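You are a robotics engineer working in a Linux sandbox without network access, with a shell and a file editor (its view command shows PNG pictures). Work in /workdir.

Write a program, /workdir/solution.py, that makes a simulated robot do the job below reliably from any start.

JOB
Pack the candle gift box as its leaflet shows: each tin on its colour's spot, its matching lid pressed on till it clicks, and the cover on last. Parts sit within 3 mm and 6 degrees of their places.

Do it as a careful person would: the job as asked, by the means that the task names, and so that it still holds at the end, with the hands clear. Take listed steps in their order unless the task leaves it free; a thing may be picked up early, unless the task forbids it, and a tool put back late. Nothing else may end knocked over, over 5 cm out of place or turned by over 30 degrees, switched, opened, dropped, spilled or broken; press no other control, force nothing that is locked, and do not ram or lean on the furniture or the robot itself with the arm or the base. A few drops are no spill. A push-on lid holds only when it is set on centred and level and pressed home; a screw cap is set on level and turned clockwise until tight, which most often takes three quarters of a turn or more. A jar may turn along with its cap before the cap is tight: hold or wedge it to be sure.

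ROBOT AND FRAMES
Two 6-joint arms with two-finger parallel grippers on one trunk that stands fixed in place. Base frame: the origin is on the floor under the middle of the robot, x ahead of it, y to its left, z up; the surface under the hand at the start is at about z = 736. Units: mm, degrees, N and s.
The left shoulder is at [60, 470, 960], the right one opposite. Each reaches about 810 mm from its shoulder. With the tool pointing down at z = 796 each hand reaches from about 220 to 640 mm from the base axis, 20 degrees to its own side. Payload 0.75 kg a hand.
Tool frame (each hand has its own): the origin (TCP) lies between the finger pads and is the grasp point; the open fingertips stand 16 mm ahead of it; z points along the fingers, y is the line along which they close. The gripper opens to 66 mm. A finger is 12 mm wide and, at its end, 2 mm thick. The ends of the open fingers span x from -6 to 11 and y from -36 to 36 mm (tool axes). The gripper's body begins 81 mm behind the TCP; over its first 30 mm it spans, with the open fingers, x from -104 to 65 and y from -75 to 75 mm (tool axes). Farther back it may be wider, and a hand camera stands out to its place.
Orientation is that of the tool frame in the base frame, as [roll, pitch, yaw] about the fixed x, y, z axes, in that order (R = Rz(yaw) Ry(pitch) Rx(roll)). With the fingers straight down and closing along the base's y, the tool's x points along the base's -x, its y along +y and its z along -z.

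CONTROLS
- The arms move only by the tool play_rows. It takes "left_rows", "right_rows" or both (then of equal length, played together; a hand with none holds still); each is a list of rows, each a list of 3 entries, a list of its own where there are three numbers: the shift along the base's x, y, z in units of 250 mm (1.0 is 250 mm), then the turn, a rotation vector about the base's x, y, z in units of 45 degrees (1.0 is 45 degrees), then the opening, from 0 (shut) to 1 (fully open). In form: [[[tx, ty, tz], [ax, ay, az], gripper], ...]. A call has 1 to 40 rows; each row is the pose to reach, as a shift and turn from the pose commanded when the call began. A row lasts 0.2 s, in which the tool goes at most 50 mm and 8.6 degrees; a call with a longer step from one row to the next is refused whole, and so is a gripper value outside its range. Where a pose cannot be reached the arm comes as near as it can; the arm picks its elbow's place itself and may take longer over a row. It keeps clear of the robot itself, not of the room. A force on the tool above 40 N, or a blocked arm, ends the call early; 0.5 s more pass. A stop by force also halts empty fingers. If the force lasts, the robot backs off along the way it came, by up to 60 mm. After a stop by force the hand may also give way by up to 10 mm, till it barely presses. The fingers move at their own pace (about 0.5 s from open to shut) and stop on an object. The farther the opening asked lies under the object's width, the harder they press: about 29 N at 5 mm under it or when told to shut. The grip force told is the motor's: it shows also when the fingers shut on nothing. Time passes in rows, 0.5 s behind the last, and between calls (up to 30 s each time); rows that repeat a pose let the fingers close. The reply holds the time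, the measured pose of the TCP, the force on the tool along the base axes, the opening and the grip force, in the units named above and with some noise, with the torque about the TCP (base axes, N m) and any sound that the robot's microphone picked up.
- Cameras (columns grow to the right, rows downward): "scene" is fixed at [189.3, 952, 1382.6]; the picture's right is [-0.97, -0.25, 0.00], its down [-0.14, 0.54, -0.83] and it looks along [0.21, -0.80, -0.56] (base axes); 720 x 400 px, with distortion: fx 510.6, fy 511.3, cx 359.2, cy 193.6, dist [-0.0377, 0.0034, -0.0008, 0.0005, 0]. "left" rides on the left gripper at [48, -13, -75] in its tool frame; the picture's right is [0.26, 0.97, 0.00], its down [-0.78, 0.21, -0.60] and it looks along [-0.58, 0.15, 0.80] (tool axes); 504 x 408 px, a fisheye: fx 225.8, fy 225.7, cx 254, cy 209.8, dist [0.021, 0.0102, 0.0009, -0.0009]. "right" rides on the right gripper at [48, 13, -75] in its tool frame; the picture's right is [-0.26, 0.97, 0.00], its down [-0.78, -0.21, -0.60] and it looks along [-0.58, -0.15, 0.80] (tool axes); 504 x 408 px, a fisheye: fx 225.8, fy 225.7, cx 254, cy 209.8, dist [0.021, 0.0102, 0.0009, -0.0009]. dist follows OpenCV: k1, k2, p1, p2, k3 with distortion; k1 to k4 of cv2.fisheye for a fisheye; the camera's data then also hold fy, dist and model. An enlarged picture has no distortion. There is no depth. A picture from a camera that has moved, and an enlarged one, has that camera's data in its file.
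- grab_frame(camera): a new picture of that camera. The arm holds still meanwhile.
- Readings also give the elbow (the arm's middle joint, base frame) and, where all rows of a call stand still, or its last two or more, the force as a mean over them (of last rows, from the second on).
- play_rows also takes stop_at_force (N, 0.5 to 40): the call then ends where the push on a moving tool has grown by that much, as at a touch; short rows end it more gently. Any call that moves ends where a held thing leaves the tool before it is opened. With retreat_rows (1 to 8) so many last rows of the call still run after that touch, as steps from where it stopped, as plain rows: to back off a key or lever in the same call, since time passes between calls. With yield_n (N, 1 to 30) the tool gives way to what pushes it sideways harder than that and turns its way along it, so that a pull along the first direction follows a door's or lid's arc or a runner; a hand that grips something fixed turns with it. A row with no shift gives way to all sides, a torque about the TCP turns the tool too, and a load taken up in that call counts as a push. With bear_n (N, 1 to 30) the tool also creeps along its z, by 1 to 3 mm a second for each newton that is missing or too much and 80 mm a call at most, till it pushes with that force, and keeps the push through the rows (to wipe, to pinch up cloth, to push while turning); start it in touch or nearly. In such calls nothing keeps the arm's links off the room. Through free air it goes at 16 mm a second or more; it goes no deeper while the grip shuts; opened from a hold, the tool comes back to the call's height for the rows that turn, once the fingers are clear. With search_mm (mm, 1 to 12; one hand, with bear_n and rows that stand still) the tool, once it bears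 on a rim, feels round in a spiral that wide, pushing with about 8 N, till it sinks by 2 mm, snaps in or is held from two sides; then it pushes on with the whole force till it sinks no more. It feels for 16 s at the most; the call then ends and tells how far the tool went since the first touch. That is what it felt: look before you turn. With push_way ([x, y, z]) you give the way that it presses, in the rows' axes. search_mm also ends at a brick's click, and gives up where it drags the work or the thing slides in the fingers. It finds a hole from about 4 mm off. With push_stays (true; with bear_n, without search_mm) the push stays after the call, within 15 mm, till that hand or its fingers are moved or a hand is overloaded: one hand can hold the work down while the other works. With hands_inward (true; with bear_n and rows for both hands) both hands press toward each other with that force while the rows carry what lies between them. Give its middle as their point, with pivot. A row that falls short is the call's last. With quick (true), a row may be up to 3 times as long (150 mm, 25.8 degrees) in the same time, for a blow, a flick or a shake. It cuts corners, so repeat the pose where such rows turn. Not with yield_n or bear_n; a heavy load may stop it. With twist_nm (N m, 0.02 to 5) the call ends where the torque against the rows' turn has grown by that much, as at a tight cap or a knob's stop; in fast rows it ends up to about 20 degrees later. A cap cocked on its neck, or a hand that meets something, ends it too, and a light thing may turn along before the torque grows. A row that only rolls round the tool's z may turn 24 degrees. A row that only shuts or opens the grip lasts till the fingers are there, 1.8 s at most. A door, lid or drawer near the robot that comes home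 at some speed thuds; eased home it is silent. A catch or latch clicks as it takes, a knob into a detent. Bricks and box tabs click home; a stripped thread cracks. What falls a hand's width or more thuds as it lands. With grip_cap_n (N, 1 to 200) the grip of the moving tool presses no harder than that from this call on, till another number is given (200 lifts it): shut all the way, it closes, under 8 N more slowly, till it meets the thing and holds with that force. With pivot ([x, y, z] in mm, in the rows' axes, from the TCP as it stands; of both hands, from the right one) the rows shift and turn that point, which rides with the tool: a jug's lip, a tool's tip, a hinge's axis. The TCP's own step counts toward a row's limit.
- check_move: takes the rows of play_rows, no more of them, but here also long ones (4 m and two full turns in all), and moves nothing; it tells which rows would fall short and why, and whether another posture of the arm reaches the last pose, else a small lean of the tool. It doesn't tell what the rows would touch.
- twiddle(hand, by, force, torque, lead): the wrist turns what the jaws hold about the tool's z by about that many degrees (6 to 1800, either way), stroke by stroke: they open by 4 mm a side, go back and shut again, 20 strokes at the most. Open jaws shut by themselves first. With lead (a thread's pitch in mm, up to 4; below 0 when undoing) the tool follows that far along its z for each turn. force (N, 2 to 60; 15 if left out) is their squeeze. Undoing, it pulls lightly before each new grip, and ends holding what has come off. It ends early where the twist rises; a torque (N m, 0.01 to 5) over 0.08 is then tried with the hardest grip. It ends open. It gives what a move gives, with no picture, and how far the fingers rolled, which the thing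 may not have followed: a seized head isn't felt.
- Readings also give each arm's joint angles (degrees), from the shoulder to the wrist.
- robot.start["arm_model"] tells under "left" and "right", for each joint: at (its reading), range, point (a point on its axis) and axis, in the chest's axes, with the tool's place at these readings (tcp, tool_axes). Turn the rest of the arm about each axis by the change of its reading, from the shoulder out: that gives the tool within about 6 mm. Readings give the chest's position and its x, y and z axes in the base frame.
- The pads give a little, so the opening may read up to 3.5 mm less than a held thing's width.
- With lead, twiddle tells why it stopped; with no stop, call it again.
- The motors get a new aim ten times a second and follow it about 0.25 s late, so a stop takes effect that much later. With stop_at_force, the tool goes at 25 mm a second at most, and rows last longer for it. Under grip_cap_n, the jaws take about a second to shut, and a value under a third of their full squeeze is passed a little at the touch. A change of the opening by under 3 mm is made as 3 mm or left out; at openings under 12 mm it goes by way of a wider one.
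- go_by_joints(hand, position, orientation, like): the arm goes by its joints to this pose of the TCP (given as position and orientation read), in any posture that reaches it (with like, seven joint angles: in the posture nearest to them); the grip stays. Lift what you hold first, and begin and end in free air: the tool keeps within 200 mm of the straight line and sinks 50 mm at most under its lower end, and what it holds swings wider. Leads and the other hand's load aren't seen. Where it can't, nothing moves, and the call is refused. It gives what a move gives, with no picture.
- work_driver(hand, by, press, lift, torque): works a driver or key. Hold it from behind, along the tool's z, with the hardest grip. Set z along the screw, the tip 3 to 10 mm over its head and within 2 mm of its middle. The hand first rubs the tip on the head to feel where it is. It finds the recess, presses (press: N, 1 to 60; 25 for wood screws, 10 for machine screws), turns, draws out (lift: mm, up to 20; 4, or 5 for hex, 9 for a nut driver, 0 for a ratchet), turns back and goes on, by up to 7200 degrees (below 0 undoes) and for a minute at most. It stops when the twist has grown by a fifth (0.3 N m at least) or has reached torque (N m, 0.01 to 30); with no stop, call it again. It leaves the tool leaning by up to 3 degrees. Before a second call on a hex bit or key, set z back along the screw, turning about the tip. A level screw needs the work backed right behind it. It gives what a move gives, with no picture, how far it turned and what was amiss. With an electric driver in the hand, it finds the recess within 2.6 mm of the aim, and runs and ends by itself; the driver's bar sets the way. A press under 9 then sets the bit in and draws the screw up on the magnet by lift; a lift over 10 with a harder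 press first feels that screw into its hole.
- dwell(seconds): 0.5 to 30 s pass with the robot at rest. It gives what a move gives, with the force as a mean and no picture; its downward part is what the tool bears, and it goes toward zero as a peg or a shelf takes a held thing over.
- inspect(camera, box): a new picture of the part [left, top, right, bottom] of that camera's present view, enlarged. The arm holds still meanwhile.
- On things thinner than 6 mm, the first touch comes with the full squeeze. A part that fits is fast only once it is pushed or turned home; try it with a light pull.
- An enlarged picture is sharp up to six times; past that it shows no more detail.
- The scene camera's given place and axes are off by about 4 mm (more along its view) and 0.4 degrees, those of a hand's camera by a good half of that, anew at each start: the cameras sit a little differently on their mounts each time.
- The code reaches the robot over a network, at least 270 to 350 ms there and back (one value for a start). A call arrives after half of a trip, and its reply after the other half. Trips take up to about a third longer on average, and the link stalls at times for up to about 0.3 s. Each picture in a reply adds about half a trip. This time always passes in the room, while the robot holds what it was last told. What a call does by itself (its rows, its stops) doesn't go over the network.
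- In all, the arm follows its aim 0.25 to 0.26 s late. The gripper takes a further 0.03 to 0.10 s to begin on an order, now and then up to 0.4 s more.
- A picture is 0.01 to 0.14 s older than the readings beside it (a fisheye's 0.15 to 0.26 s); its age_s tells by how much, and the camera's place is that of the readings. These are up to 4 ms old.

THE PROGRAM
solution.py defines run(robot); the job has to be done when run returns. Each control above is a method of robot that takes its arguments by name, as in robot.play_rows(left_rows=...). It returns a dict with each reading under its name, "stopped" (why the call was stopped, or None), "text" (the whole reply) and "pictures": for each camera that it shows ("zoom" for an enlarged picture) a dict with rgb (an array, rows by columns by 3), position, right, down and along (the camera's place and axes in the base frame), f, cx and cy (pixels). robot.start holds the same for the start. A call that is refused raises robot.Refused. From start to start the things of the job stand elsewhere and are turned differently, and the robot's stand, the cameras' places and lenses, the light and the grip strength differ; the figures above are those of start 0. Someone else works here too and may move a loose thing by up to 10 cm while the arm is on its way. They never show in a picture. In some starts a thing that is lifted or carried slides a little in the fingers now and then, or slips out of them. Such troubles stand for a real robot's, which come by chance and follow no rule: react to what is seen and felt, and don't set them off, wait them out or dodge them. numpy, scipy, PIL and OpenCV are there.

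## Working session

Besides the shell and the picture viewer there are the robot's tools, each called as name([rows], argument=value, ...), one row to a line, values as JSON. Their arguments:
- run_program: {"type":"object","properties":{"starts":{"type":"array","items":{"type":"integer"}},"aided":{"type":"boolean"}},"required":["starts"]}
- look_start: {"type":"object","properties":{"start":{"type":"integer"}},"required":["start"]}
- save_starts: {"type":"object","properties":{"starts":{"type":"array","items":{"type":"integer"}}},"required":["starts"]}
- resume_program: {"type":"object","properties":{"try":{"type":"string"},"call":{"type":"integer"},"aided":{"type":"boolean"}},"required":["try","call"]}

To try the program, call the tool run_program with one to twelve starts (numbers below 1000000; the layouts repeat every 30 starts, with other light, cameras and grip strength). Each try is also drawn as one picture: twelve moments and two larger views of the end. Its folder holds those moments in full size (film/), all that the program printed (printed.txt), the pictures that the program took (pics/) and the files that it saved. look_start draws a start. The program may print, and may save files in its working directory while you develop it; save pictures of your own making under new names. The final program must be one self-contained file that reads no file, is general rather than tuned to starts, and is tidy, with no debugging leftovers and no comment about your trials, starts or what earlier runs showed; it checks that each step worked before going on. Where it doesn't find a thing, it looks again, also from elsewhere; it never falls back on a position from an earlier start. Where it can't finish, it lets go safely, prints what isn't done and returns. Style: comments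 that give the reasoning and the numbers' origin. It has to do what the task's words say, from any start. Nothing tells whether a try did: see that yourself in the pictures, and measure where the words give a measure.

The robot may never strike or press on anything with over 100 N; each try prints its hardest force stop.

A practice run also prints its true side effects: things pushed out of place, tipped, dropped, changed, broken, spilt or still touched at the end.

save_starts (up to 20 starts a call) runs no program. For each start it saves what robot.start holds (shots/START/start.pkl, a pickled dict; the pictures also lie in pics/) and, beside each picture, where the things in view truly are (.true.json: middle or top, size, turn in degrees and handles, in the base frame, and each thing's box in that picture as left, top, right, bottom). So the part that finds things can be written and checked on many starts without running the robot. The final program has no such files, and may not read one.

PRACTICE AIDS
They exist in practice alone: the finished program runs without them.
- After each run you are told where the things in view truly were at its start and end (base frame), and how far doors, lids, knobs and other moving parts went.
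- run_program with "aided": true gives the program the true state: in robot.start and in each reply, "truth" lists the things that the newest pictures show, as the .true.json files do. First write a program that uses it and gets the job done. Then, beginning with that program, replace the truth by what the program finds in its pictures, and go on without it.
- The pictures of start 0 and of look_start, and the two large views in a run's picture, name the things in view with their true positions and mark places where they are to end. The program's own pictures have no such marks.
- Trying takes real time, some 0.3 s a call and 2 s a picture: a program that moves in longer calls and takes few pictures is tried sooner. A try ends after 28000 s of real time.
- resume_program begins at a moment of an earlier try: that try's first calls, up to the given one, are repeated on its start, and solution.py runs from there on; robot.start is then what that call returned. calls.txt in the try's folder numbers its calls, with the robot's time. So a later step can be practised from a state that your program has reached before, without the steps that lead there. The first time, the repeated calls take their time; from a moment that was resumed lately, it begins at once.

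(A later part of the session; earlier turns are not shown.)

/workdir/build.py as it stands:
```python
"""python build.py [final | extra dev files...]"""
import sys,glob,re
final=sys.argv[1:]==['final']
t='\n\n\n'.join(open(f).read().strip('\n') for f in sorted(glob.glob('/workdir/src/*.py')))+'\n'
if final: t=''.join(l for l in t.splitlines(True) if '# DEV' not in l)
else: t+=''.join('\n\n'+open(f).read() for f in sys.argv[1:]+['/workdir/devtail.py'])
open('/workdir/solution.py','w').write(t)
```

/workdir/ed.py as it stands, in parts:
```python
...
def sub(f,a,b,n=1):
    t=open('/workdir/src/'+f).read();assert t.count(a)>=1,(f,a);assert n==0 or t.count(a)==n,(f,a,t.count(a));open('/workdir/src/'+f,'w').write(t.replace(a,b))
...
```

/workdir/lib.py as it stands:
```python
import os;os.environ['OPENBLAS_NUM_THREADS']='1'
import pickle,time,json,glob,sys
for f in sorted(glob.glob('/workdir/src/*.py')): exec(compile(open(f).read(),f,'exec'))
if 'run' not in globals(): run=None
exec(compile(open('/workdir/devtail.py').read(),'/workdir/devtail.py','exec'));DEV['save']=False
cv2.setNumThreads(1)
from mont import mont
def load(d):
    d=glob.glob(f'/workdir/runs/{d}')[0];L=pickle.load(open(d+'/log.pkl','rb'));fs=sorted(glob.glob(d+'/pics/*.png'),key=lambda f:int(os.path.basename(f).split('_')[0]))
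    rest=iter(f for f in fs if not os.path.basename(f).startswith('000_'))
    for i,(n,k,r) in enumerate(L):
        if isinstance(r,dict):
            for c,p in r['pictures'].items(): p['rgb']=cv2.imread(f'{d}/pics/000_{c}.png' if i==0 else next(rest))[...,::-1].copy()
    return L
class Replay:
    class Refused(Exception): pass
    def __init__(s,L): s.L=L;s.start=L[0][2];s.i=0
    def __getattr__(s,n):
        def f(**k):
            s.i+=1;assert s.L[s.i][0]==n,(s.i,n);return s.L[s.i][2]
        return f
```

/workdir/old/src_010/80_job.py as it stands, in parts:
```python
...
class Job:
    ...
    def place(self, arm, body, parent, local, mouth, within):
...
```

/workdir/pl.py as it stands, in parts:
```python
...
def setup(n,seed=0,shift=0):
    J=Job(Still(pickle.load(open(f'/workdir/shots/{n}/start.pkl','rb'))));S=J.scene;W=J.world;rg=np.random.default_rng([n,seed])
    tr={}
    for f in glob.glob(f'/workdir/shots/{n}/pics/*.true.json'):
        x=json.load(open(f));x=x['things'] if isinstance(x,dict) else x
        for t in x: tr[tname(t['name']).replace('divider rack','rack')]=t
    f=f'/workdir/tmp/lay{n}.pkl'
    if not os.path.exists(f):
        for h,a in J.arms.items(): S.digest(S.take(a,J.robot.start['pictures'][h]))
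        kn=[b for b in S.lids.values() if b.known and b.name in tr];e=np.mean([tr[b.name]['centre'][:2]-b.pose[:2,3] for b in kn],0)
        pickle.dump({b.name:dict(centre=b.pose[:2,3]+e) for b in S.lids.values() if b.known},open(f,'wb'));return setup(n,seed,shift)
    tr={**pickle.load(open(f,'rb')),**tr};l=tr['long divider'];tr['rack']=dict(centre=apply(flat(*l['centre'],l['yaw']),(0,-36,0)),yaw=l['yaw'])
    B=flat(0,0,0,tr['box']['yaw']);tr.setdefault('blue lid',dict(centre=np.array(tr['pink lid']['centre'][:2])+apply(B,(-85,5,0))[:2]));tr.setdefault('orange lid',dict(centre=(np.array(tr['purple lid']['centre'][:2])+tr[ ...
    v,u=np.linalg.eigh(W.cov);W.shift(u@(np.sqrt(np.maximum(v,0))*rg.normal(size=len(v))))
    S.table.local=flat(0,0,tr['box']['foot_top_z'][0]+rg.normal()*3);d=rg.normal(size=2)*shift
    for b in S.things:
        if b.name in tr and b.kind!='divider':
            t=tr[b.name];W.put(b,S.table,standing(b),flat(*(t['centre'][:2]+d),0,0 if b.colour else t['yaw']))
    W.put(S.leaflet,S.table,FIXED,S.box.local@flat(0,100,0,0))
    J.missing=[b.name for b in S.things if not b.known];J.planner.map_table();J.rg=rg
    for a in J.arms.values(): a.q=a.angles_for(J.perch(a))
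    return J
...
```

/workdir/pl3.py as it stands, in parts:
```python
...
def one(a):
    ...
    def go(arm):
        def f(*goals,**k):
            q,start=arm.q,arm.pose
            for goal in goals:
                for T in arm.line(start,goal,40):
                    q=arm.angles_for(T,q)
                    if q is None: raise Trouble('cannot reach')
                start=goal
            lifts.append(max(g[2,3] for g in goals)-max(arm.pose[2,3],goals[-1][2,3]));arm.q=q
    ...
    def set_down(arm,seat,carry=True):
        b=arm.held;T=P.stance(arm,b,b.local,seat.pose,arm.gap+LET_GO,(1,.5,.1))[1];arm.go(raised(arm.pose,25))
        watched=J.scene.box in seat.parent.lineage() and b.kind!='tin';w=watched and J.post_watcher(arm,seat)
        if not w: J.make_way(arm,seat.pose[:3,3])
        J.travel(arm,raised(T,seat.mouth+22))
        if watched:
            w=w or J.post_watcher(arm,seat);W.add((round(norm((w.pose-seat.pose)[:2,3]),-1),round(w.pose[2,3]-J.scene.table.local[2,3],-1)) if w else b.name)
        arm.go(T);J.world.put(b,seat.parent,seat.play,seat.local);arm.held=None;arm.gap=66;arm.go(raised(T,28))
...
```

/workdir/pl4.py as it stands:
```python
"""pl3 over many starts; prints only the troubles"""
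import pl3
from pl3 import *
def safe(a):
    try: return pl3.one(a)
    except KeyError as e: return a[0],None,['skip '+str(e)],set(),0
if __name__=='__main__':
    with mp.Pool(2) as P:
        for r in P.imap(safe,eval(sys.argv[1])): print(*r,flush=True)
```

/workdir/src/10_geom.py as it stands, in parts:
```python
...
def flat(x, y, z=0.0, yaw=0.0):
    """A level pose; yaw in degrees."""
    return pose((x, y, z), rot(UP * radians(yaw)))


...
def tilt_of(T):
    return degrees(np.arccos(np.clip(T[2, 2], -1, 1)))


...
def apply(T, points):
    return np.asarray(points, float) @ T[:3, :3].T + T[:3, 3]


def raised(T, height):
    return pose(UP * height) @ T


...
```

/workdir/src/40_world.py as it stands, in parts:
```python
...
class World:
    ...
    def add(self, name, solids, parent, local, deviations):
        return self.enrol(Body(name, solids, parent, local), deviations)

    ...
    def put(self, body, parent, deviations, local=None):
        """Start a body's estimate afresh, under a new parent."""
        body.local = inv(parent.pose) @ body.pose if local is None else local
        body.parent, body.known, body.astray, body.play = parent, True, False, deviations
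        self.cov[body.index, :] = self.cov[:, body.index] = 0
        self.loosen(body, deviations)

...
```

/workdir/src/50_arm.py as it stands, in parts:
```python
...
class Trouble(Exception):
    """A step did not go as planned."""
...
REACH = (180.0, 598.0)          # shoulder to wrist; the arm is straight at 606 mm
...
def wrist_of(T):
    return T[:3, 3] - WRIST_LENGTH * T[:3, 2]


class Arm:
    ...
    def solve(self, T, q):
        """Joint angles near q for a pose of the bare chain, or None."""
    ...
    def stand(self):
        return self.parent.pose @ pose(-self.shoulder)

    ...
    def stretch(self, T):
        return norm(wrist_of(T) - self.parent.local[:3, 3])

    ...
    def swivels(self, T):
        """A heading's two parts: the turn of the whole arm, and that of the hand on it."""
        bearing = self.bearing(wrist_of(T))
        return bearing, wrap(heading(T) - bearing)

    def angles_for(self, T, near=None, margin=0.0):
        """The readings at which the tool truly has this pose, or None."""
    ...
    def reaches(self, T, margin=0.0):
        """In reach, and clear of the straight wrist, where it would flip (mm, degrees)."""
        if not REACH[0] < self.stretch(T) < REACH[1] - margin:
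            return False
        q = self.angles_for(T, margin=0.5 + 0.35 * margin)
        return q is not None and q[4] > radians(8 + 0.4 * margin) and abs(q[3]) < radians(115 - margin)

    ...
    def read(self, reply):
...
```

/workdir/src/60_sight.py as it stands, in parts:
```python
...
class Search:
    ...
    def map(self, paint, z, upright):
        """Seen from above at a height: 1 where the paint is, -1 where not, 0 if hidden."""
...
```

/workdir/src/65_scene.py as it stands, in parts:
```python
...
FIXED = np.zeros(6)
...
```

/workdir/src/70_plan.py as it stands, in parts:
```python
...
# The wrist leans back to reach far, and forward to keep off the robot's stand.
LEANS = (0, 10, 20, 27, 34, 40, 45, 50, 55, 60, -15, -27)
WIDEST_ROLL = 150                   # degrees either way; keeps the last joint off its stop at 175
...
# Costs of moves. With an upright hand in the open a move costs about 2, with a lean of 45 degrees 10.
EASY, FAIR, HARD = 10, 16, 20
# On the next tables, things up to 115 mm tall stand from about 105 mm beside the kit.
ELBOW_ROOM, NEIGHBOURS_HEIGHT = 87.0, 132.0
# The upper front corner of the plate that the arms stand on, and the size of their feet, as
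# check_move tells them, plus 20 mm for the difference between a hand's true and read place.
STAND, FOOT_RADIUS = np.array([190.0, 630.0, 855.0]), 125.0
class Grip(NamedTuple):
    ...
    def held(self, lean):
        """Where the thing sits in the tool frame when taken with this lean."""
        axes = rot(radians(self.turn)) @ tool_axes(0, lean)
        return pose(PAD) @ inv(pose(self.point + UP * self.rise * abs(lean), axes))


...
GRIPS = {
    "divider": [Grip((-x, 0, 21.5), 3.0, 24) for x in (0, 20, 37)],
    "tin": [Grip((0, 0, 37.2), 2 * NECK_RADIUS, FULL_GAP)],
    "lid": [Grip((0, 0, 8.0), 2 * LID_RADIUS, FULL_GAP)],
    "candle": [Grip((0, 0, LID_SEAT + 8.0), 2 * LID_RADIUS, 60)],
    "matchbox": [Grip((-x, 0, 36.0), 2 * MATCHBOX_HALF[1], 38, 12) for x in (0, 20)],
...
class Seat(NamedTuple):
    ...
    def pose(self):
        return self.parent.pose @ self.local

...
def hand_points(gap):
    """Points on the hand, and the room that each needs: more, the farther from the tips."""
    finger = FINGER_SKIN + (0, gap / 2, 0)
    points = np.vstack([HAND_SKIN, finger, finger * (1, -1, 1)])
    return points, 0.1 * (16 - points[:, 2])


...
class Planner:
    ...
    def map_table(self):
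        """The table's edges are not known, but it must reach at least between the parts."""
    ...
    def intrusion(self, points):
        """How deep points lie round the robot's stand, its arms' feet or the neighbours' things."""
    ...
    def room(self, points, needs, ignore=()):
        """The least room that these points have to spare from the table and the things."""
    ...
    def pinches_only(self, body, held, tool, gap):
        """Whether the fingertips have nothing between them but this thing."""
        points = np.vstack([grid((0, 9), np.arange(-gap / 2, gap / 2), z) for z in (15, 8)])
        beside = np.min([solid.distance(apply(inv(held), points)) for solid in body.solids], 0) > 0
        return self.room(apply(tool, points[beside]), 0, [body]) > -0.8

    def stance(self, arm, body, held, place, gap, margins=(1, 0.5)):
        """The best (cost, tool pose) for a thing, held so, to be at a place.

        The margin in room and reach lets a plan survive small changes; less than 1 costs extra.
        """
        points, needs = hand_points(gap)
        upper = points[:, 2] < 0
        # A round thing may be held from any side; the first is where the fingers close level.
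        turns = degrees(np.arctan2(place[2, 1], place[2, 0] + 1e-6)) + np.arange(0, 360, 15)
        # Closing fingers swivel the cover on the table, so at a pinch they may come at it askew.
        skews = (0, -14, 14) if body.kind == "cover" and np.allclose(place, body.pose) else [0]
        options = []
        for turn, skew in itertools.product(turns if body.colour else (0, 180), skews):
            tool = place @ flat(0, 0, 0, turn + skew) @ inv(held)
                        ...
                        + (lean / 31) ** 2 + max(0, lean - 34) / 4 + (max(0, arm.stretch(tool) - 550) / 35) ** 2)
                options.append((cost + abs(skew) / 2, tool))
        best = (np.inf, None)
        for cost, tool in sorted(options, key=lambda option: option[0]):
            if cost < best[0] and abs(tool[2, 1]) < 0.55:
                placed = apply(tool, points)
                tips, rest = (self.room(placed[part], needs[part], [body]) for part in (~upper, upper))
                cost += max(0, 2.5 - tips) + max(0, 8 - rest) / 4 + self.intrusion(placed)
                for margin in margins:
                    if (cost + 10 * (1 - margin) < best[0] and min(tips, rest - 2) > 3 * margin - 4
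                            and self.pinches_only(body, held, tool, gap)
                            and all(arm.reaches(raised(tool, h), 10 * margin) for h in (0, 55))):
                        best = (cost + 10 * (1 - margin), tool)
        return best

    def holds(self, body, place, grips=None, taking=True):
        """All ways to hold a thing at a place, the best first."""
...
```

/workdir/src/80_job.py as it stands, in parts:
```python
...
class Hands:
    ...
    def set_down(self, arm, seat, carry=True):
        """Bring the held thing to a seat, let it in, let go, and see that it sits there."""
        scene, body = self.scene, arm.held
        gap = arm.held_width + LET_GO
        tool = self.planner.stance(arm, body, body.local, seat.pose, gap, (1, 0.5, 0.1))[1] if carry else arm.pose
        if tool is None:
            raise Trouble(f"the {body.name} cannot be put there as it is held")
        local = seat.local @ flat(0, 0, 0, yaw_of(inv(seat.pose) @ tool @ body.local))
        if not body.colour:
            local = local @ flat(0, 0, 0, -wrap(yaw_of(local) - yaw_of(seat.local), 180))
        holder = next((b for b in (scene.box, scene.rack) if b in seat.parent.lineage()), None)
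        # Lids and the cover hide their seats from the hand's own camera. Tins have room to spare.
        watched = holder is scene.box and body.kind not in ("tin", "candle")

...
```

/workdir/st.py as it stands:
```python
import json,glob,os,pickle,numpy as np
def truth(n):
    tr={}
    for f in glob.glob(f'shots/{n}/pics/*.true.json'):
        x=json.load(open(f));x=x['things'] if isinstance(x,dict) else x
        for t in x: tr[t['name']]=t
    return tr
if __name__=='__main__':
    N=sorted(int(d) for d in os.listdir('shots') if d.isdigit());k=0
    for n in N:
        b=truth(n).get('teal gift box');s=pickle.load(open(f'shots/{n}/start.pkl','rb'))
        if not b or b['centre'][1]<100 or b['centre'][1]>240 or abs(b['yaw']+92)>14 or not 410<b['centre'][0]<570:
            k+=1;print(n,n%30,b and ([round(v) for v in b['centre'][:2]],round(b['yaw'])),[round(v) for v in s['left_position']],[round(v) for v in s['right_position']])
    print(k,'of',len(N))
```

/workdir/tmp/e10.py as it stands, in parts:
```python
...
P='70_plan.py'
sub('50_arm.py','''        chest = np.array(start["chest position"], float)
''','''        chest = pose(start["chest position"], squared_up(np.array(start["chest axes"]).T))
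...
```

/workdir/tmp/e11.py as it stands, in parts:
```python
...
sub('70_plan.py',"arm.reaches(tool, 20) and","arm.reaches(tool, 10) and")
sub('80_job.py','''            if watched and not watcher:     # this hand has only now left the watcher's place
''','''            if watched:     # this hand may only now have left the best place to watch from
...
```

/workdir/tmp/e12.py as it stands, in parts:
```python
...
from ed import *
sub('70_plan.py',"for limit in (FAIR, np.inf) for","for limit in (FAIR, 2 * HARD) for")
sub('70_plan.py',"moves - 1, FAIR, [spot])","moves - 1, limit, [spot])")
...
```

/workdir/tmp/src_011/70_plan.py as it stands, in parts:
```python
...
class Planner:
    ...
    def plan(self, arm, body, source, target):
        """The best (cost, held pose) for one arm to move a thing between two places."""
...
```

```bash
cd /workdir && tail -40 tmp/pl4.txt | grep '^[0-9]' | cut -c1-60 | tail -4; python - <<'E'
t=open('pl3.py').read()
t=t.replace("""                    q=arm.angles_for(T,q)
                    if q is None: raise Trouble('cannot reach')""","""                    q0=q;q=arm.angles_for(T,q)
                    if q is None:
                        print(a[0],arm.hand,[f.name for f in traceback.extract_stack()[-4:-1]],'from',arm.pose[:3,3].round(),degrees(arm.q).round(),'goals',[g[:3,3].round() for g in goals],'qg',np.round(degrees(x if (x:=arm.angles_for(goals[-1])) is not None else 0)),'at',T[:3,3].round(),degrees(q0).round(),round(arm.stretch(T)),'off',degrees(arm.offsets).round(),flush=True)
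                        raise Trouble('cannot reach')""")
open('pl3.py','w').write(t)
t=open('pl4.py').read().replace('except KeyError','except (KeyError,Trouble)');open('pl4.py','w').write(t)
E
python -c "
import pickle;print(pickle.load(open('shots/1/start.pkl','rb'))['arm_model']['right']['range'])"
timeout 560 python pl4.py '[(n,n,4) for n in [628,658,659,670,688,70,130,220,72,132,109,17,137,227,121,54,59,84,89]]' | cut -c1-420 | sed 's/{.*//'
```

```text
716 [7, 7] [] {(540.0, 210.0), (370.0, 220.0), (250.0, 160.0
717 [7, 7] [] {(540.0, 210.0), (450.0, 190.0), (250.0, 160.0
718 [7, 7] ['yellow tin: cannot reach'] {(370.0, 220.0), (25
719 [7, 7] [] {(370.0, 220.0), (450.0, 190.0), (250.0, 160.0
[[-175.0, 175.0], [-104.0, 70.0], [0.0, 0.0], [2.0, 178.0], [-175.0, 175.0], [-105.0, 126.0], [-175.0, 175.0]]
628 right ['bring', 'set_down', 'travel'] from [ 661. -167.  827.] [ 23.  55.  53.  20.  42. -32.] goals [array([ 661., -167., 1067.]), array([ 611., -164., 1067.]), array([ 441.,   74., 1067.]), array([ 491.,   72., 1067.]), array([491.,  72., 857.])] qg [ 54.  58.  42. -11.  49.  24.] at [ 661. -167. 1018.] [ 23.  51.  30.  15.  68. -24.] 610 off [ 1.  1. -1. -2.  1.  0.]
658 right ['bring', 'set_down', 'travel'] from [ 664. -158.  822.] [ 26.  57.  49.  13.  44. -32.] goals [array([ 664., -158., 1059.]), array([ 355.,   30., 1059.]), array([355.,  30., 819.])] qg [61. 36. 90. -4. 21. -2.] at [ 664. -158. 1011.] [ 26.  53.  26.   8.  70. -23.] 611 off [-2. -0.  1.  5. -2.  1.]
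628 [7, 7] ['yellow tin: cannot reach'] 
658 [7, 7] ['yellow tin: cannot reach'] 
670 right ['safe', 'one', 'travel'] from [520. -73. 875.] [ 49.  55.  42. -27.  79.  84.] goals [array([ 108., -564., 1025.])] qg [-135.  -61.  144.   33.  103. -100.] at [ 149. -515. 1010.] [ 58. -72. 149. -27. 100.  81.] 222 off [ 2.  0. -0. -3.  0.  1.]
659 right ['bring', 'set_down', 'travel'] from [ 628. -148.  808.] [ 19.  61.  43.  35.  58. -68.] goals [array([ 628., -148.,  970.]), array([426.,   6., 970.]), array([426.,   6., 805.])] qg [ 49.  42.  82.  17.  22. -21.] at [ 628. -148.  970.] [ 19.  57.  25.  30.  77. -55.] 606 off [ 2. -1.  2. -3. -0.  0.]
688 right ['bring', 'set_down', 'travel'] from [ 658. -164.  813.] [ 23.  56.  55.  19.  42. -35.] goals [array([ 658., -164., 1053.]), array([ 608., -162., 1053.]), array([ 437.,   76., 1053.]), array([ 487.,   74., 1053.]), array([487.,  74., 842.])] qg [ 54.  59.  43. -14.  49.  23.] at [ 658. -164. 1031.] [ 23.  52.  26.  13.  74. -24.] 611 off [ 0. -0. -1.  1. -2.  2.]
659 [7, 7] ['purple tin: cannot reach'] 
670 [7, 7] ['survey cannot reach'] 
688 [7, 7] ['yellow tin: cannot reach'] 
130 right ['safe', 'one', 'travel'] from [ 106. -568. 1022.] [-133.  -63.  143.   32.  101.  -92.] goals [array([516., -80., 872.])] qg [ 49.  54.  43. -29.  77.  88.] at [ 198. -458.  988.] [-129.  -94.  149.   37.  121.  -75.] 219 off [ 1.  0.  0. -1.  1. -2.]
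70 right ['safe', 'one', 'travel'] from [ 104. -563. 1025.] [ 49. -90. 144. -38. 113.  58.] goals [array([514., -74., 875.])] qg [ 54.  56.  41. -36.  79.  83.] at [ 196. -453.  991.] [-122.  -95.  149.   30.  121.  -76.] 222 off [-3.  1. -0.  6.  1.  1.]
70 right ['safe', 'one', 'travel'] from [ 104. -563. 1025.] [ 49. -90. 144. -38. 113.  58.] goals [array([ 291., -380.,  935.]), array([ 291., -380.,  875.])] qg [ 38. -20. 156. -49.  25.  71.] at [ 161. -510.  999.] [ 66. -83. 148. -38. 110.  74.] 212 off [-3.  1. -0.  6.  1.  1.]
70 right ['safe', 'one', 'travel'] from [ 104. -563. 1025.] [ 49. -90. 144. -38. 113.  58.] goals [array([ 360., -479.,  890.]), array([ 360., -479.,  875.])] qg [ -8. -10. 147.  35.  21. -68.] at [ 148. -551. 1004.] [ 66. -89. 146. -40. 117.  70.] 221 off [-3.  1. -0.  6.  1.  1.]
70 right ['safe', 'one', 'travel'] from [ 104. -563. 1025.] [ 49. -90. 144. -38. 113.  58.] goals [array([ 570., -243.,  875.])] qg [27. 29. 90. -6. 30. -1.] at [ 163. -526. 1007.] [ 84. -84. 147. -39. 121.  89.] 221 off [-3.  1. -0.  6.  1.  1.]
70 right ['safe', 'one', 'travel'] from [ 104. -563. 1025.] [ 49. -90. 144. -38. 113.  58.] goals [array([ 628., -269.,  875.])] qg [ 14.  55.  41.  24.  79. -86.] at [ 168. -532. 1011.] [ 89. -86. 147. -40. 124.  89.] 227 off [-3.  1. -0.  6.  1.  1.]
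70 right ['one', 'park', 'travel'] from [ 104. -563. 1025.] [ 49. -90. 144. -38. 113.  58.] goals [array([ 295., -470.,  965.])] qg [  4. -20. 129.  -6.  70.  -1.] at [ 142. -540. 1015.] [ 69. -86. 145. -38. 119.  76.] 239 off [-3.  1. -0.  6.  1.  1.]
70 None ['skip cannot reach'] set() 0
130 [7, 7] ['survey cannot reach'] 
220 right ['safe', 'one', 'travel'] from [ 102. -561. 1026.] [ 46. -91. 144. -32. 117.  61.] goals [array([512., -72., 876.])] qg [ 50.  54.  42. -30.  81.  86.] at [ 195. -450.  992.] [-126.  -91.  149.   35.  124.  -74.] 221 off [ 0. -1. -0.  0. -2. -1.]
220 right ['safe', 'one', 'travel'] from [ 102. -561. 1026.] [ 46. -91. 144. -32. 117.  61.] goals [array([ 290., -379.,  921.]), array([ 290., -379.,  876.])] qg [ 34. -21. 156. -41.  27.  71.] at [ 175. -494.  987.] [ 88. -82. 150. -33. 120.  99.] 200 off [ 0. -1. -0.  0. -2. -1.]
220 right ['safe', 'one', 'travel'] from [ 102. -561. 1026.] [ 46. -91. 144. -32. 117.  61.] goals [array([ 359., -477.,  891.]), array([ 359., -477.,  876.])] qg [-13. -10. 147.  45.  26. -70.] at [ 175. -541.  992.] [ 82. -90. 148. -36. 125.  87.] 209 off [ 0. -1. -0.  0. -2. -1.]
220 right ['safe', 'one', 'travel'] from [ 102. -561. 1026.] [ 46. -91. 144. -32. 117.  61.] goals [array([ 568., -241.,  876.])] qg [24. 29. 91.  2. 33. -1.] at [ 158. -526. 1009.] [ 69. -85. 147. -34. 118.  81.] 222 off [ 0. -1. -0.  0. -2. -1.]
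220 right ['safe', 'one', 'travel'] from [ 102. -561. 1026.] [ 46. -91. 144. -32. 117.  61.] goals [array([ 627., -266.,  876.])] qg [ 10.  55.  42.  31.  81. -84.] at [ 166. -530. 1012.] [ 77. -86. 146. -35. 122.  84.] 227 off [ 0. -1. -0.  0. -2. -1.]
220 right ['one', 'park', 'travel'] from [ 102. -561. 1026.] [ 46. -91. 144. -32. 117.  61.] goals [array([ 295., -470.,  966.])] qg [ -2. -20. 129.   1.  73.  -1.] at [ 141. -538. 1016.] [ 63. -87. 144. -32. 121.  76.] 239 off [ 0. -1. -0.  0. -2. -1.]
220 None ['skip cannot reach'] set() 0
72 [7, 7] [] 
132 [7, 7] [] 
109 [7, 7] [] 
17 [7, 7] [] 
137 [7, 7] [] 
227 [7, 7] [] 
121 [7, 7] [] 
54 [7, 7] [] 
59 [7, 7] [] 
84 [7, 7] [] 
89 [7, 7] [] 
```

```bash
cd /workdir && cat > tmp/q6.py <<'E'
import sys;sys.path.insert(0,'/workdir')
from pl import *
for n in (607,623):
    J=setup(n,n,4);S=J.scene;P=J.planner;m=S.tins['yellow'];a=J.arms['right']
    for d in S.dividers+[t for t in S.tins.values() if t is not m]: J.world.put(d,S.box,FIXED,J.seats[d].local)
    sh=lambda H:[(h.arm.hand[0],round(180-tilt_of(h.held)),round(h.cost)) for h in H]
    print(n,m.pose[:3,3].round(),'off',degrees(a.offsets).round(1),'table',sh(P.holds(m,m.pose)),'seat',sh(P.holds(m,J.seats[m].pose,taking=False)))
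    g=GRIPS['tin'][0];pts,needs=hand_points(66);up=pts[:,2]<0
    for lean in (45,50,55,60,65,70):
        T=min((m.pose@flat(0,0,0,t)@inv(g.held(lean)) for t in range(0,360,5)),key=a.stretch)
        b,r=np.sign(a.axes[0,2])*np.array(a.swivels(T));q=a.solve(inv(a.stand())@T,radians([b,15,85,0,80,-r]))
        pl=apply(T,pts);print('  ',lean,round(a.stretch(T)),q is not None and degrees(q-a.offsets).round(1),[round(P.room(pl[k],needs[k],[m])) for k in(~up,up)],round(P.intrusion(pl)))
E
timeout 560 python tmp/q6.py; python - <<'E'
from st import *
seen=set()
for n in range(600,720):
    t=truth(n).get('yellow candle tin')
    if t:
        d=round(np.hypot(t['centre'][0]-60,t['centre'][1]+470))
        if d>700 and (n%30,d//8) not in seen: seen.add((n%30,d//8));print(n%30,n,d,end='; ')
E
```

```text
607 [689. -84. 729.] off [ 0.2  0.4  0.5 -1.   0.   1.6] table [] seat [('l', 10, 0), ('l', 20, 1), ('l', 27, 1), ('l', 34, 2), ('l', 0, 3), ('l', 40, 4), ('l', 15, 5), ('l', 27, 5), ('l', 45, 6), ('l', 50, 8), ('l', 55, 16)]
   45 593 [31.3 71.  34.4 -1.1 29.4  1.4] [25, 15] 0
   50 581 [31.3 67.9 43.5 -2.7 18.4  3. ] [26, 18] 0
   55 571 [31.3 66.4 49.7 -7.5  8.8  7.8] [26, 20] 0
   60 563 [ 31.4  65.8  54.1  86.3  -1.5 -86. ] [26, 16] 0
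   65 556 [ 31.4  66.   57.2  11.4  -8.6 -11. ] [27, 8] 0
   70 552 [ 31.4  66.9  59.2   6.9 -16.4  -6.5] [27, 0] 0
623 [ 729. -128.  735.] off [-0.8 -0.4  0.7  1.4  0.1  0.8] table [] seat [('l', 10, 0), ('l', 20, 1), ('l', 27, 1), ('l', 34, 2), ('l', 40, 4), ('l', 15, 5), ('l', 45, 6), ('l', 27, 6), ('l', 50, 8), ('l', 55, 16)]
   45 606 False [34, 39] 0
   50 594 [28.5 71.9 32.8 -6.5 24.5  5.6] [34, 33] 0
   55 584 [ 28.5  69.1  41.3 -11.1  13.9  10.2] [34, 25] 0
   60 575 [ 28.6  68.   46.9 -31.3   4.9  30.4] [34, 16] 0
   65 569 [ 28.6  67.8  50.6  30.8  -5.1 -31.7] [35, 8] 0
   70 564 [ 28.7  68.5  53.   11.6 -12.7 -12.5] [35, 0] 0
6 606 728; 7 607 740; 11 611 724; 16 616 712; 23 623 740; 12 642 706; 17 647 725; 
```

```bash
cd /workdir && cat > tmp/q7.py <<'E'
import sys;sys.path.insert(0,'/workdir')
from pl import *
def one(a):
    n,seed=a;DEV['save']=True
    J=setup(n,seed,0);S=J.scene;P=J.planner;m=S.tins['yellow']
    S.table.local[2,3]=738+J.rg.uniform(-10,10)+J.rg.normal()*2;P.map_table()
    for d in S.dividers+[t for t in S.tins.values() if t is not m]: J.world.put(d,S.box,FIXED,J.seats[d].local)
    return round(min(J.plan(m).cost,99))
with mp.Pool(2) as P:
    for n in (607,623,606): print(n,sorted(P.map(one,[(n,s) for s in range(40)])),flush=True)
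E
timeout 280 python tmp/q7.py
python - <<'E'
from ed import *
sub('70_plan.py','LEANS = (0, 10, 20, 27, 34, 40, 45, 50, 55, 60, -15, -27)','LEANS = (0, 10, 20, 27, 34, 40, 45, 50, 54, 57, 60, -15, -27)')
sub('70_plan.py','''EASY, FAIR, HARD = 10, 16, 20
''','''EASY, FAIR, HARD = 10, 16, 20
# Margins of room and of reach (mm) let a plan survive small changes; the scantier ones cost extra.
# Only a thing that is already in the hand may use up the last of them.
MARGINS, NO_MARGIN = [(-1, 10), (-2.5, 5), (-2.5, 1)], [(-3.7, 0)]
''')
sub('70_plan.py','''margins=(1, 0.5)):
        """The best (cost, tool pose) for a thing, held so, to be at a place.

        The margin in room and reach lets a plan survive small changes; less than 1 costs extra.
        """
''','''margins=MARGINS):
        """The best (cost, tool pose) for a thing, held so, to be at a place."""
''')
sub('70_plan.py','''                for margin in margins:
                    if (cost + 10 * (1 - margin) < best[0] and min(tips, rest - 2) > 3 * margin - 4
                            and self.pinches_only(body, held, tool, gap)
                            and all(arm.reaches(raised(tool, h), 10 * margin) for h in (0, 55))):
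                        best = (cost + 10 * (1 - margin), tool)
''','''                for room, reach in margins:
                    if (cost + 10 - reach < best[0] and min(tips, rest - 2) > room
                            and self.pinches_only(body, held, tool, gap)
                            and all(arm.reaches(raised(tool, h), reach) for h in (0, 55))):
                        best = (cost + 10 - reach, tool)
''')
sub('80_job.py','''        tool = self.planner.stance(arm, body, body.local, seat.pose, gap, (1, 0.5, 0.1))[1] if carry else arm.pose
''','''        tool = self.planner.stance(arm, body, body.local, seat.pose, gap, MARGINS + NO_MARGIN)[1] if carry else arm.pose
''')
sub('50_arm.py','''        """In reach, and clear of the straight wrist, where it would flip (mm, degrees)."""
        if not REACH[0] < self.stretch(T) < REACH[1] - margin:
''','''        """In reach, and clear of the postures where joints flip round: the straight wrist,
        and the wrist above the shoulder (mm, degrees)."""
        if not REACH[0] < self.stretch(T) < REACH[1] - margin or norm((wrist_of(T) - self.shoulder)[:2]) < 100 + margin:
''')
t=open('pl3.py').read().replace('(1,.5,.1)','MARGINS+NO_MARGIN');open('pl3.py','w').write(t)
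t=open('pl.py').read().replace("S.box.local@flat(0,100,0,0))","flat(*S.box.local[:3,3],tr['mould tube']['yaw'] if 'mould tube' in tr else np.mean([tr[k]['yaw'] for k in('box','cover','rack','cover','rack')]))@flat(0,105,0,0))");open('pl.py','w').write(t)
E
timeout 280 python tmp/q7.py; awk 'length>120{print FILENAME": "FNR}' src/*.py | head; grep -c '' /dev/null; grep -n '.\{121,\}' src/*.py | grep -v DEV | cut -c1-60
```

```text
607 [16, 16, 16, 16, 20, 21, 21, 21, 21, 21, 21, 21, 21, 21, 21, 21, 21, 21, 21, 21, 21, 21, 22, 22, 22, 22, 22, 24, 25, 25, 25, 25, 25, 25, 25, 29, 99, 99, 99, 99]
623 [18, 18, 18, 18, 18, 18, 18, 18, 18, 21, 21, 21, 21, 21, 21, 21, 21, 23, 23, 23, 23, 23, 23, 23, 26, 26, 26, 26, 26, 26, 26, 26, 26, 26, 26, 26, 31, 31, 99, 99]
606 [14, 14, 14, 14, 14, 14, 14, 14, 14, 14, 14, 14, 14, 16, 16, 16, 16, 16, 16, 16, 16, 16, 16, 17, 17, 17, 17, 17, 17, 17, 17, 17, 17, 17, 17, 18, 18, 18, 21, 21]
607 [16, 16, 16, 16, 19, 19, 19, 19, 19, 19, 19, 19, 19, 19, 21, 21, 21, 21, 21, 21, 21, 21, 21, 21, 21, 21, 22, 24, 24, 24, 24, 24, 24, 24, 24, 24, 28, 28, 28, 28]
src/65_scene.py: 239
src/80_job.py: 227
src/80_job.py: 230
src/90_run.py: 89
0
```

```bash
cd /workdir && (nohup sh -c "python pl4.py '[(n,n,3) for n in [70,130,220,670,72,132,109,17,137,227,121,54,59,84,89]+list(range(600,720))]' > tmp/pl4.txt 2>&1; sed -i 's/(607,623,606)/(623,647)/' tmp/q7.py; python tmp/q7.py > tmp/q7.txt 2>&1" >/dev/null 2>&1 &) ; python build.py
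```

```text
(no output)
```

run_program(starts=[650,670,607,683,220,100], aided=true)

```text
start 650: the program ran to its end; ended at 724 s after 176 calls; force stops 0; side effects: none; picture: runs/047_start650/film.png
truly, at the start (base frame, mm): teal gift box middle [590.0, 72.0, 762.0], turned -90.0 degrees; long divider middle [465.0, 334.0, 765.0], turned -91.0 degrees; short divider middle [429.0, 335.0, 765.0], turned -91.0 degrees; short divider middle [393.0, 336.0, 765.0], turned -91.0 degrees; purple candle tin middle [698.0, -171.0, 767.0], turned -128.0 degrees; pink candle tin middle [527.0, -268.0, 767.0], turned -108.0 degrees; yellow candle tin middle [709.0, -253.0, 767.0], turned -95.0 degrees; green candle tin middle [614.0, -175.0, 767.0], turned -77.0 degrees; blue candle tin middle [642.0, -90.0, 767.0], turned -66.0 degrees; orange candle tin middle [617.0, -259.0, 767.0], turned -43.0 degrees; long matchbox middle [458.0, 148.0, 767.0], turned -109.0 degrees; teal box cover middle [594.0, 327.0, 774.0], turned -80.0 degrees; purple tin lid middle [441.0, -110.0, 753.0], turned -95.0 degrees; pink tin lid middle [536.0, -176.0, 753.0], turned -93.0 degrees; yellow tin lid middle [432.0, -263.0, 753.0], turned -79.0 degrees; green tin lid middle [426.0, 32.0, 753.0], turned -90.0 degrees
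truly, at the end (base frame, mm): teal gift box middle [587.0, 72.0, 762.0], turned -90.0 degrees; long divider middle [476.0, 338.0, 760.0], turned -92.0 degrees; short divider middle [432.0, 340.0, 765.0], turned -92.0 degrees; short divider middle [396.0, 341.0, 765.0], turned -92.0 degrees; purple candle tin middle [698.0, -171.0, 767.0], turned -128.0 degrees; pink candle tin middle [527.0, -268.0, 767.0], turned -108.0 degrees; yellow candle tin middle [709.0, -253.0, 767.0], turned -95.0 degrees; green candle tin middle [614.0, -175.0, 767.0], turned -77.0 degrees; blue candle tin middle [642.0, -90.0, 767.0], turned -66.0 degrees; orange candle tin middle [617.0, -259.0, 767.0], turned -43.0 degrees; long matchbox middle [458.0, 148.0, 767.0], turned -109.0 degrees; teal box cover middle [594.0, 327.0, 774.0], turned -80.0 degrees; purple tin lid middle [441.0, -110.0, 753.0], turned -95.0 degrees; pink tin lid middle [536.0, -176.0, 753.0], turned -93.0 degrees; green tin lid middle [426.0, 32.0, 753.0], turned -90.0 degrees; blue tin lid middle [540.0, -86.0, 753.0], turned -94.0 degrees
Setback: the left arm cannot reach [596. 115. 812.]
Setback: something is in the left hand's way
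Setback: the rack is not where it was
Setback: no arm can bring the long divider to its place
Setback: no arm can bring the long divider to its place
Setback: no arm can bring the long divider to its place
Setback: no arm can bring the long divider to its place
Setback: no arm can bring the long divider to its place
Setback: no arm can bring the long divider to its place
Setback: no arm can bring the long divider to its place
Setback: no arm can bring the long divider to its place
Setback: no arm can bring the long divider to its place
Setback: no arm can bring the long divider to its place
Setback: no arm can bring the long divider to its place
Not done: long divider, first short divider, second short divider, orange tin, blue tin, green tin, yellow tin, pink tin, purple tin, orange lid, blue lid, green lid, yellow lid, pink lid, purple lid, matchbox, cover
TRUE 13 [('pink tin', (364.9, 0)), ('yellow lid', (344.0, 0)), ('purple tin', (327.1, 0))] tilt 90
{'BLOCKED': 1, 'CENTRE': 0, 'FIND': 12, 'REFIT': 8, 'DRAW': 0}

start 670: the program ran to its end; ended at 59 s after 14 calls; force stops 0; side effects: none; picture: runs/047_start670/film.png
truly, at the start (base frame, mm): teal gift box middle [563.0, -393.0, 762.0], turned -130.0 degrees; long divider middle [659.0, -158.0, 765.0], turned -127.0 degrees; short divider middle [630.0, -136.0, 765.0], turned -127.0 degrees; short divider middle [601.0, -115.0, 765.0], turned -127.0 degrees; purple candle tin middle [475.0, -697.0, 767.0], turned -156.0 degrees; pink candle tin middle [278.0, -625.0, 767.0], turned -155.0 degrees; yellow candle tin middle [403.0, -745.0, 767.0], turned -145.0 degrees; green candle tin middle [394.0, -610.0, 767.0], turned -134.0 degrees; blue candle tin middle [477.0, -579.0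, 767.0], turned -95.0 degrees; orange candle tin middle [341.0, -681.0, 767.0], turned -87.0 degrees; long matchbox middle [473.0, -257.0, 767.0], turned -143.0 degrees; teal box cover middle [750.0, -245.0, 774.0], turned -132.0 degrees; purple tin lid middle [333.0, -456.0, 753.0], turned -131.0 degrees; pink tin lid middle [336.0, -568.0, 753.0], turned -131.0 degrees; yellow tin lid middle [215.0, -573.0, 753.0], turned -129.0 degrees; green tin lid middle [413.0, -374.0, 753.0], turned -155.0 degrees
truly, at the end (base frame, mm): teal gift box middle [563.0, -393.0, 762.0], turned -130.0 degrees; long divider middle [659.0, -158.0, 765.0], turned -127.0 degrees; short divider middle [630.0, -136.0, 765.0], turned -127.0 degrees; short divider middle [601.0, -115.0, 765.0], turned -127.0 degrees; purple candle tin middle [475.0, -697.0, 767.0], turned -156.0 degrees; pink candle tin middle [278.0, -625.0, 767.0], turned -155.0 degrees; yellow candle tin middle [403.0, -745.0, 767.0], turned -145.0 degrees; green candle tin middle [394.0, -610.0, 767.0], turned -134.0 degrees; blue candle tin middle [477.0, -579.0, 767.0], turned -95.0 degrees; orange candle tin middle [341.0, -681.0, 767.0], turned -87.0 degrees; long matchbox middle [473.0, -257.0, 767.0], turned -143.0 degrees; teal box cover middle [750.0, -245.0, 774.0], turned -132.0 degrees; purple tin lid middle [333.0, -456.0, 753.0], turned -131.0 degrees; pink tin lid middle [336.0, -568.0, 753.0], turned -131.0 degrees; yellow tin lid middle [215.0, -573.0, 753.0], turned -129.0 degrees; green tin lid middle [413.0, -374.0, 753.0], turned -155.0 degrees
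The job was broken off: Trouble('the right arm cannot reach [ 352. -440.  939.]')
Setback while clearing the hands: the right arm cannot reach [ 352. -440.  939.]
Setback while clearing the hands: the right arm cannot reach [ 352. -440.  939.]
Setback while clearing the hands: the right arm cannot reach [ 352. -440.  939.]
Not done: long divider, first short divider, second short divider, orange tin, blue tin, green tin, yellow tin, pink tin, purple tin, orange lid, blue lid, green lid, yellow lid, pink lid, purple lid, matchbox, cover
TRUE 13 [('pink tin', (387.4, 0)), ('purple tin', (376.4, 0)), ('yellow lid', (364.5, 0))] tilt 0
{'BLOCKED': 0, 'CENTRE': 0, 'FIND': 0, 'REFIT': 0, 'DRAW': 0}

start 607: the program ran to its end; ended at 1461 s after 738 calls; force stops 0; side effects: none; picture: runs/047_start607/film.png
truly, at the start (base frame, mm): teal gift box middle [510.0, 176.0, 748.0], turned -86.0 degrees; long divider middle [367.0, 416.0, 750.0], turned -87.0 degrees; short divider middle [331.0, 413.0, 750.0], turned -87.0 degrees; short divider middle [295.0, 411.0, 750.0], turned -87.0 degrees; purple candle tin middle [587.0, -75.0, 752.0], turned -129.0 degrees; pink candle tin middle [415.0, -148.0, 752.0], turned -90.0 degrees; yellow candle tin middle [691.0, -83.0, 752.0], turned -106.0 degrees; green candle tin middle [503.0, -76.0, 752.0], turned -78.0 degrees; blue candle tin middle [493.0, 12.0, 752.0], turned -68.0 degrees; orange candle tin middle [506.0, -164.0, 752.0], turned -41.0 degrees; long matchbox middle [314.0, 228.0, 752.0], turned -63.0 degrees; teal box cover middle [470.0, 419.0, 760.0], turned -90.0 degrees; purple tin lid middle [310.0, 13.0, 738.0], turned -79.0 degrees; pink tin lid middle [420.0, -67.0, 738.0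], turned -90.0 degrees; yellow tin lid middle [343.0, -181.0, 738.0], turned -87.0 degrees; green tin lid middle [368.0, 105.0, 738.0], turned -65.0 degrees
truly, at the end (base frame, mm): teal gift box middle [510.0, 175.0, 748.0], turned -86.0 degrees; teal box cover middle [509.0, 174.0, 775.0], turned -86.0 degrees; brass wing nut middle [310.0, -531.0, 742.0], turned -77.0 degrees; red tip plug middle [323.0, -392.0, 742.0], turned -89.0 degrees; divider rack middle [331.0, 414.0, 738.0], turned -86.0 degrees; mould tube middle [322.0, -313.0, 766.0], turned -89.0 degrees; blue candle middle [280.0, 651.0, 791.0], turned -89.0 degrees; red tip plug middle [401.0, -391.0, 742.0], turned -89.0 degrees; yellow candle middle [326.0, 652.0, 791.0], turned -89.0 degrees; red candle middle [234.0, 650.0, 791.0], turned -89.0 degrees; mould tube middle [400.0, -312.0, 766.0], turned -89.0 degrees; green candle middle [188.0, 650.0, 791.0], turned -89.0 degrees; mould stand middle [402.0, -599.0, 788.0], turned -89.0 degrees; red tip plug middle [479.0, -390.0, 742.0], turned -89.0 degrees; candle rack middle [281.0, 679.0, 741.0], turned -89.0 degrees; mould tube middle [478.0, -311.0, 766.0], turned -89.0 degrees
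The gift box is packed.
TRUE 15 [('purple tin', (1.4, 0)), ('cover', (1.4, 0)), ('purple lid', (1.4, 0))] tilt 0
{'BLOCKED': 0, 'CENTRE': 0, 'FIND': 2, 'REFIT': 1, 'DRAW': 0}

start 683: the program ran to its end; ended at 1295 s after 678 calls; force stops 0; side effects: none; picture: runs/047_start683/film.png
truly, at the start (base frame, mm): teal gift box middle [520.0, 174.0, 753.0], turned -90.0 degrees; long divider middle [443.0, 444.0, 755.0], turned -86.0 degrees; short divider middle [407.0, 442.0, 755.0], turned -86.0 degrees; short divider middle [371.0, 440.0, 755.0], turned -86.0 degrees; purple candle tin middle [633.0, -80.0, 757.0], turned -131.0 degrees; pink candle tin middle [463.0, -160.0, 757.0], turned -114.0 degrees; yellow candle tin middle [720.0, -135.0, 757.0], turned -106.0 degrees; green candle tin middle [542.0, -83.0, 757.0], turned -90.0 degrees; blue candle tin middle [550.0, 6.0, 757.0], turned -63.0 degrees; orange candle tin middle [575.0, -166.0, 757.0], turned -47.0 degrees; long matchbox middle [366.0, 225.0, 757.0], turned -71.0 degrees; teal box cover middle [573.0, 435.0, 765.0], turned -92.0 degrees; purple tin lid middle [369.0, 5.0, 743.0], turned -110.0 degrees; pink tin lid middle [466.0, -76.0, 743.0], turned -82.0 degrees; yellow tin lid middle [352.0, -145.0, 743.0], turned -93.0 degrees; green tin lid middle [382.0, 95.0, 743.0], turned -107.0 degrees
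truly, at the end (base frame, mm): teal gift box middle [519.0, 174.0, 753.0], turned -89.0 degrees; teal box cover middle [520.0, 174.0, 780.0], turned -89.0 degrees; brass wing nut middle [339.0, -525.0, 747.0], turned -79.0 degrees; red tip plug middle [357.0, -387.0, 747.0], turned -91.0 degrees; divider rack middle [407.0, 442.0, 743.0], turned -86.0 degrees; mould tube middle [359.0, -308.0, 771.0], turned -91.0 degrees; red tip plug middle [435.0, -389.0, 747.0], turned -91.0 degrees; yellow candle middle [399.0, 656.0, 796.0], turned -91.0 degrees; mould stand middle [427.0, -597.0, 793.0], turned -91.0 degrees; mould tube middle [437.0, -310.0, 771.0], turned -91.0 degrees; candle rack middle [355.0, 685.0, 746.0], turned -91.0 degrees; red tip plug middle [513.0, -390.0, 747.0], turned -91.0 degrees; mould tube middle [514.0, -311.0, 771.0], turned -91.0 degrees; pouring plate middle [552.0, -599.0, 753.0], turned -91.0 degrees; plate rest middle [552.0, -599.0, 742.0], turned -91.0 degrees; red tip plug middle [591.0, -392.0, 747.0], turned -91.0 degrees
The gift box is packed.
TRUE 15 [('short divider1', (1.3, 0)), ('yellow tin', (1.1, 0)), ('matchbox', (1.1, 0))] tilt 0
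{'BLOCKED': 1, 'CENTRE': 0, 'FIND': 0, 'REFIT': 5, 'DRAW': 0}

start 220: the program ran to its end; ended at 128 s after 32 calls; force stops 0; side effects: none; picture: runs/047_start220/film.png
truly, at the start (base frame, mm): teal gift box middle [563.0, -393.0, 763.0], turned -130.0 degrees; long divider middle [659.0, -158.0, 766.0], turned -127.0 degrees; short divider middle [630.0, -136.0, 766.0], turned -127.0 degrees; short divider middle [601.0, -114.0, 766.0], turned -127.0 degrees; purple candle tin middle [475.0, -696.0, 768.0], turned -156.0 degrees; pink candle tin middle [278.0, -625.0, 768.0], turned -155.0 degrees; yellow candle tin middle [403.0, -745.0, 768.0], turned -145.0 degrees; green candle tin middle [394.0, -610.0, 768.0], turned -134.0 degrees; blue candle tin middle [477.0, -579.0, 768.0], turned -95.0 degrees; orange candle tin middle [341.0, -681.0, 768.0], turned -87.0 degrees; long matchbox middle [473.0, -257.0, 768.0], turned -143.0 degrees; teal box cover middle [750.0, -245.0, 775.0], turned -132.0 degrees; purple tin lid middle [333.0, -456.0, 754.0], turned -131.0 degrees; pink tin lid middle [336.0, -568.0, 754.0], turned -131.0 degrees; yellow tin lid middle [215.0, -573.0, 754.0], turned -129.0 degrees; green tin lid middle [413.0, -374.0, 754.0], turned -155.0 degrees
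truly, at the end (base frame, mm): teal gift box middle [563.0, -393.0, 763.0], turned -130.0 degrees; long divider middle [659.0, -158.0, 766.0], turned -127.0 degrees; short divider middle [630.0, -136.0, 766.0], turned -127.0 degrees; short divider middle [601.0, -114.0, 766.0], turned -127.0 degrees; purple candle tin middle [475.0, -696.0, 768.0], turned -156.0 degrees; pink candle tin middle [278.0, -625.0, 768.0], turned -155.0 degrees; yellow candle tin middle [403.0, -745.0, 768.0], turned -145.0 degrees; green candle tin middle [394.0, -610.0, 768.0], turned -134.0 degrees; blue candle tin middle [477.0, -579.0, 768.0], turned -95.0 degrees; orange candle tin middle [341.0, -681.0, 768.0], turned -87.0 degrees; long matchbox middle [473.0, -257.0, 768.0], turned -143.0 degrees; teal box cover middle [750.0, -245.0, 775.0], turned -132.0 degrees; purple tin lid middle [333.0, -456.0, 754.0], turned -131.0 degrees; pink tin lid middle [336.0, -568.0, 754.0], turned -131.0 degrees; yellow tin lid middle [215.0, -573.0, 754.0], turned -129.0 degrees; green tin lid middle [413.0, -374.0, 754.0], turned -155.0 degrees
Setback: the right arm cannot reach [ 139. -515. 1137.]
Setback: the right arm cannot reach [ 139. -515. 1137.]
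Setback: the right arm cannot reach [ 139. -515. 1137.]
Setback: the right arm cannot reach [ 139. -515. 1137.]
Setback: the right arm cannot reach [ 139. -515. 1137.]
Setback: the right arm cannot reach [ 139. -515. 1137.]
Setback: the right arm cannot reach [ 139. -515. 1137.]
Setback: the right arm cannot reach [ 139. -515. 1137.]
Setback: the right arm cannot reach [ 139. -515. 1137.]
Setback: the right arm cannot reach [ 139. -515. 1137.]
Setback: the right arm cannot reach [ 139. -515. 1137.]
Setback: the right arm cannot reach [ 139. -515. 1137.]
Setback while clearing the hands: the right arm cannot reach [ 137. -490. 1101.]
Setback while clearing the hands: the right arm cannot reach [ 137. -490. 1101.]
Setback while clearing the hands: the right arm cannot reach [ 137. -490. 1101.]
Not done: long divider, first short divider, second short divider, orange tin, blue tin, green tin, yellow tin, pink tin, purple tin, orange lid, blue lid, green lid, yellow lid, pink lid, purple lid, matchbox, cover
TRUE 13 [('pink tin', (387.4, 0)), ('purple tin', (375.5, 0)), ('yellow lid', (364.5, 0))] tilt 0
{'BLOCKED': 0, 'CENTRE': 0, 'FIND': 12, 'REFIT': 0, 'DRAW': 0}

start 100: the program ran to its end; ended at 66 s after 21 calls; force stops 0; side effects: none; picture: runs/047_start100/film.png
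truly, at the start (base frame, mm): teal gift box middle [517.0, -217.0, 758.0], turned -130.0 degrees; long divider middle [613.0, 19.0, 761.0], turned -127.0 degrees; short divider middle [584.0, 40.0, 761.0], turned -127.0 degrees; short divider middle [555.0, 62.0, 761.0], turned -127.0 degrees; purple candle tin middle [430.0, -520.0, 762.0], turned -156.0 degrees; pink candle tin middle [232.0, -449.0, 762.0], turned -155.0 degrees; yellow candle tin middle [358.0, -569.0, 762.0], turned -145.0 degrees; green candle tin middle [348.0, -434.0, 762.0], turned -134.0 degrees; blue candle tin middle [432.0, -403.0, 762.0], turned -95.0 degrees; orange candle tin middle [295.0, -505.0, 762.0], turned -87.0 degrees; long matchbox middle [427.0, -81.0, 763.0], turned -143.0 degrees; teal box cover middle [704.0, -68.0, 770.0], turned -132.0 degrees; purple tin lid middle [288.0, -280.0, 749.0], turned -131.0 degrees; pink tin lid middle [291.0, -392.0, 749.0], turned -131.0 degrees; yellow tin lid middle [169.0, -397.0, 749.0], turned -129.0 degrees; green tin lid middle [367.0, -197.0, 749.0], turned -155.0 degrees
truly, at the end (base frame, mm): teal gift box middle [517.0, -217.0, 758.0], turned -130.0 degrees; long divider middle [613.0, 19.0, 761.0], turned -127.0 degrees; short divider middle [584.0, 40.0, 761.0], turned -127.0 degrees; short divider middle [555.0, 62.0, 761.0], turned -127.0 degrees; pink candle tin middle [232.0, -449.0, 762.0], turned -155.0 degrees; blue candle tin middle [432.0, -403.0, 762.0], turned -95.0 degrees; orange candle tin middle [295.0, -505.0, 762.0], turned -87.0 degrees; long matchbox middle [427.0, -81.0, 763.0], turned -143.0 degrees; teal box cover middle [704.0, -68.0, 770.0], turned -132.0 degrees; purple tin lid middle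 [288.0, -280.0, 749.0], turned -131.0 degrees; pink tin lid middle [291.0, -392.0, 749.0], turned -131.0 degrees; yellow tin lid middle [169.0, -397.0, 749.0], turned -129.0 degrees; green tin lid middle [367.0, -197.0, 749.0], turned -155.0 degrees; blue tin lid middle [371.0, -311.0, 749.0], turned -139.0 degrees; orange tin lid middle [208.0, -328.0, 749.0], turned -129.0 degrees; gift box leaflet middle [668.0, -382.0, 874.0], turned -132.0 degrees
The job was broken off: Trouble('the right arm cannot reach [ 428. -257.  935.]')
Setback while clearing the hands: the right arm cannot reach [ 428. -257.  935.]
Setback while clearing the hands: the right arm cannot reach [ 428. -257.  935.]
Setback while clearing the hands: the right arm cannot reach [ 428. -257.  935.]
Not done: long divider, first short divider, second short divider, orange tin, blue tin, green tin, yellow tin, pink tin, purple tin, orange lid, blue lid, green lid, yellow lid, pink lid, purple lid, matchbox, cover
TRUE 13 [('pink tin', (387.4, 0)), ('purple tin', (375.1, 0)), ('yellow lid', (364.5, 0))] tilt 0
{'BLOCKED': 0, 'CENTRE': 0, 'FIND': 0, 'REFIT': 1, 'DRAW': 0}
```

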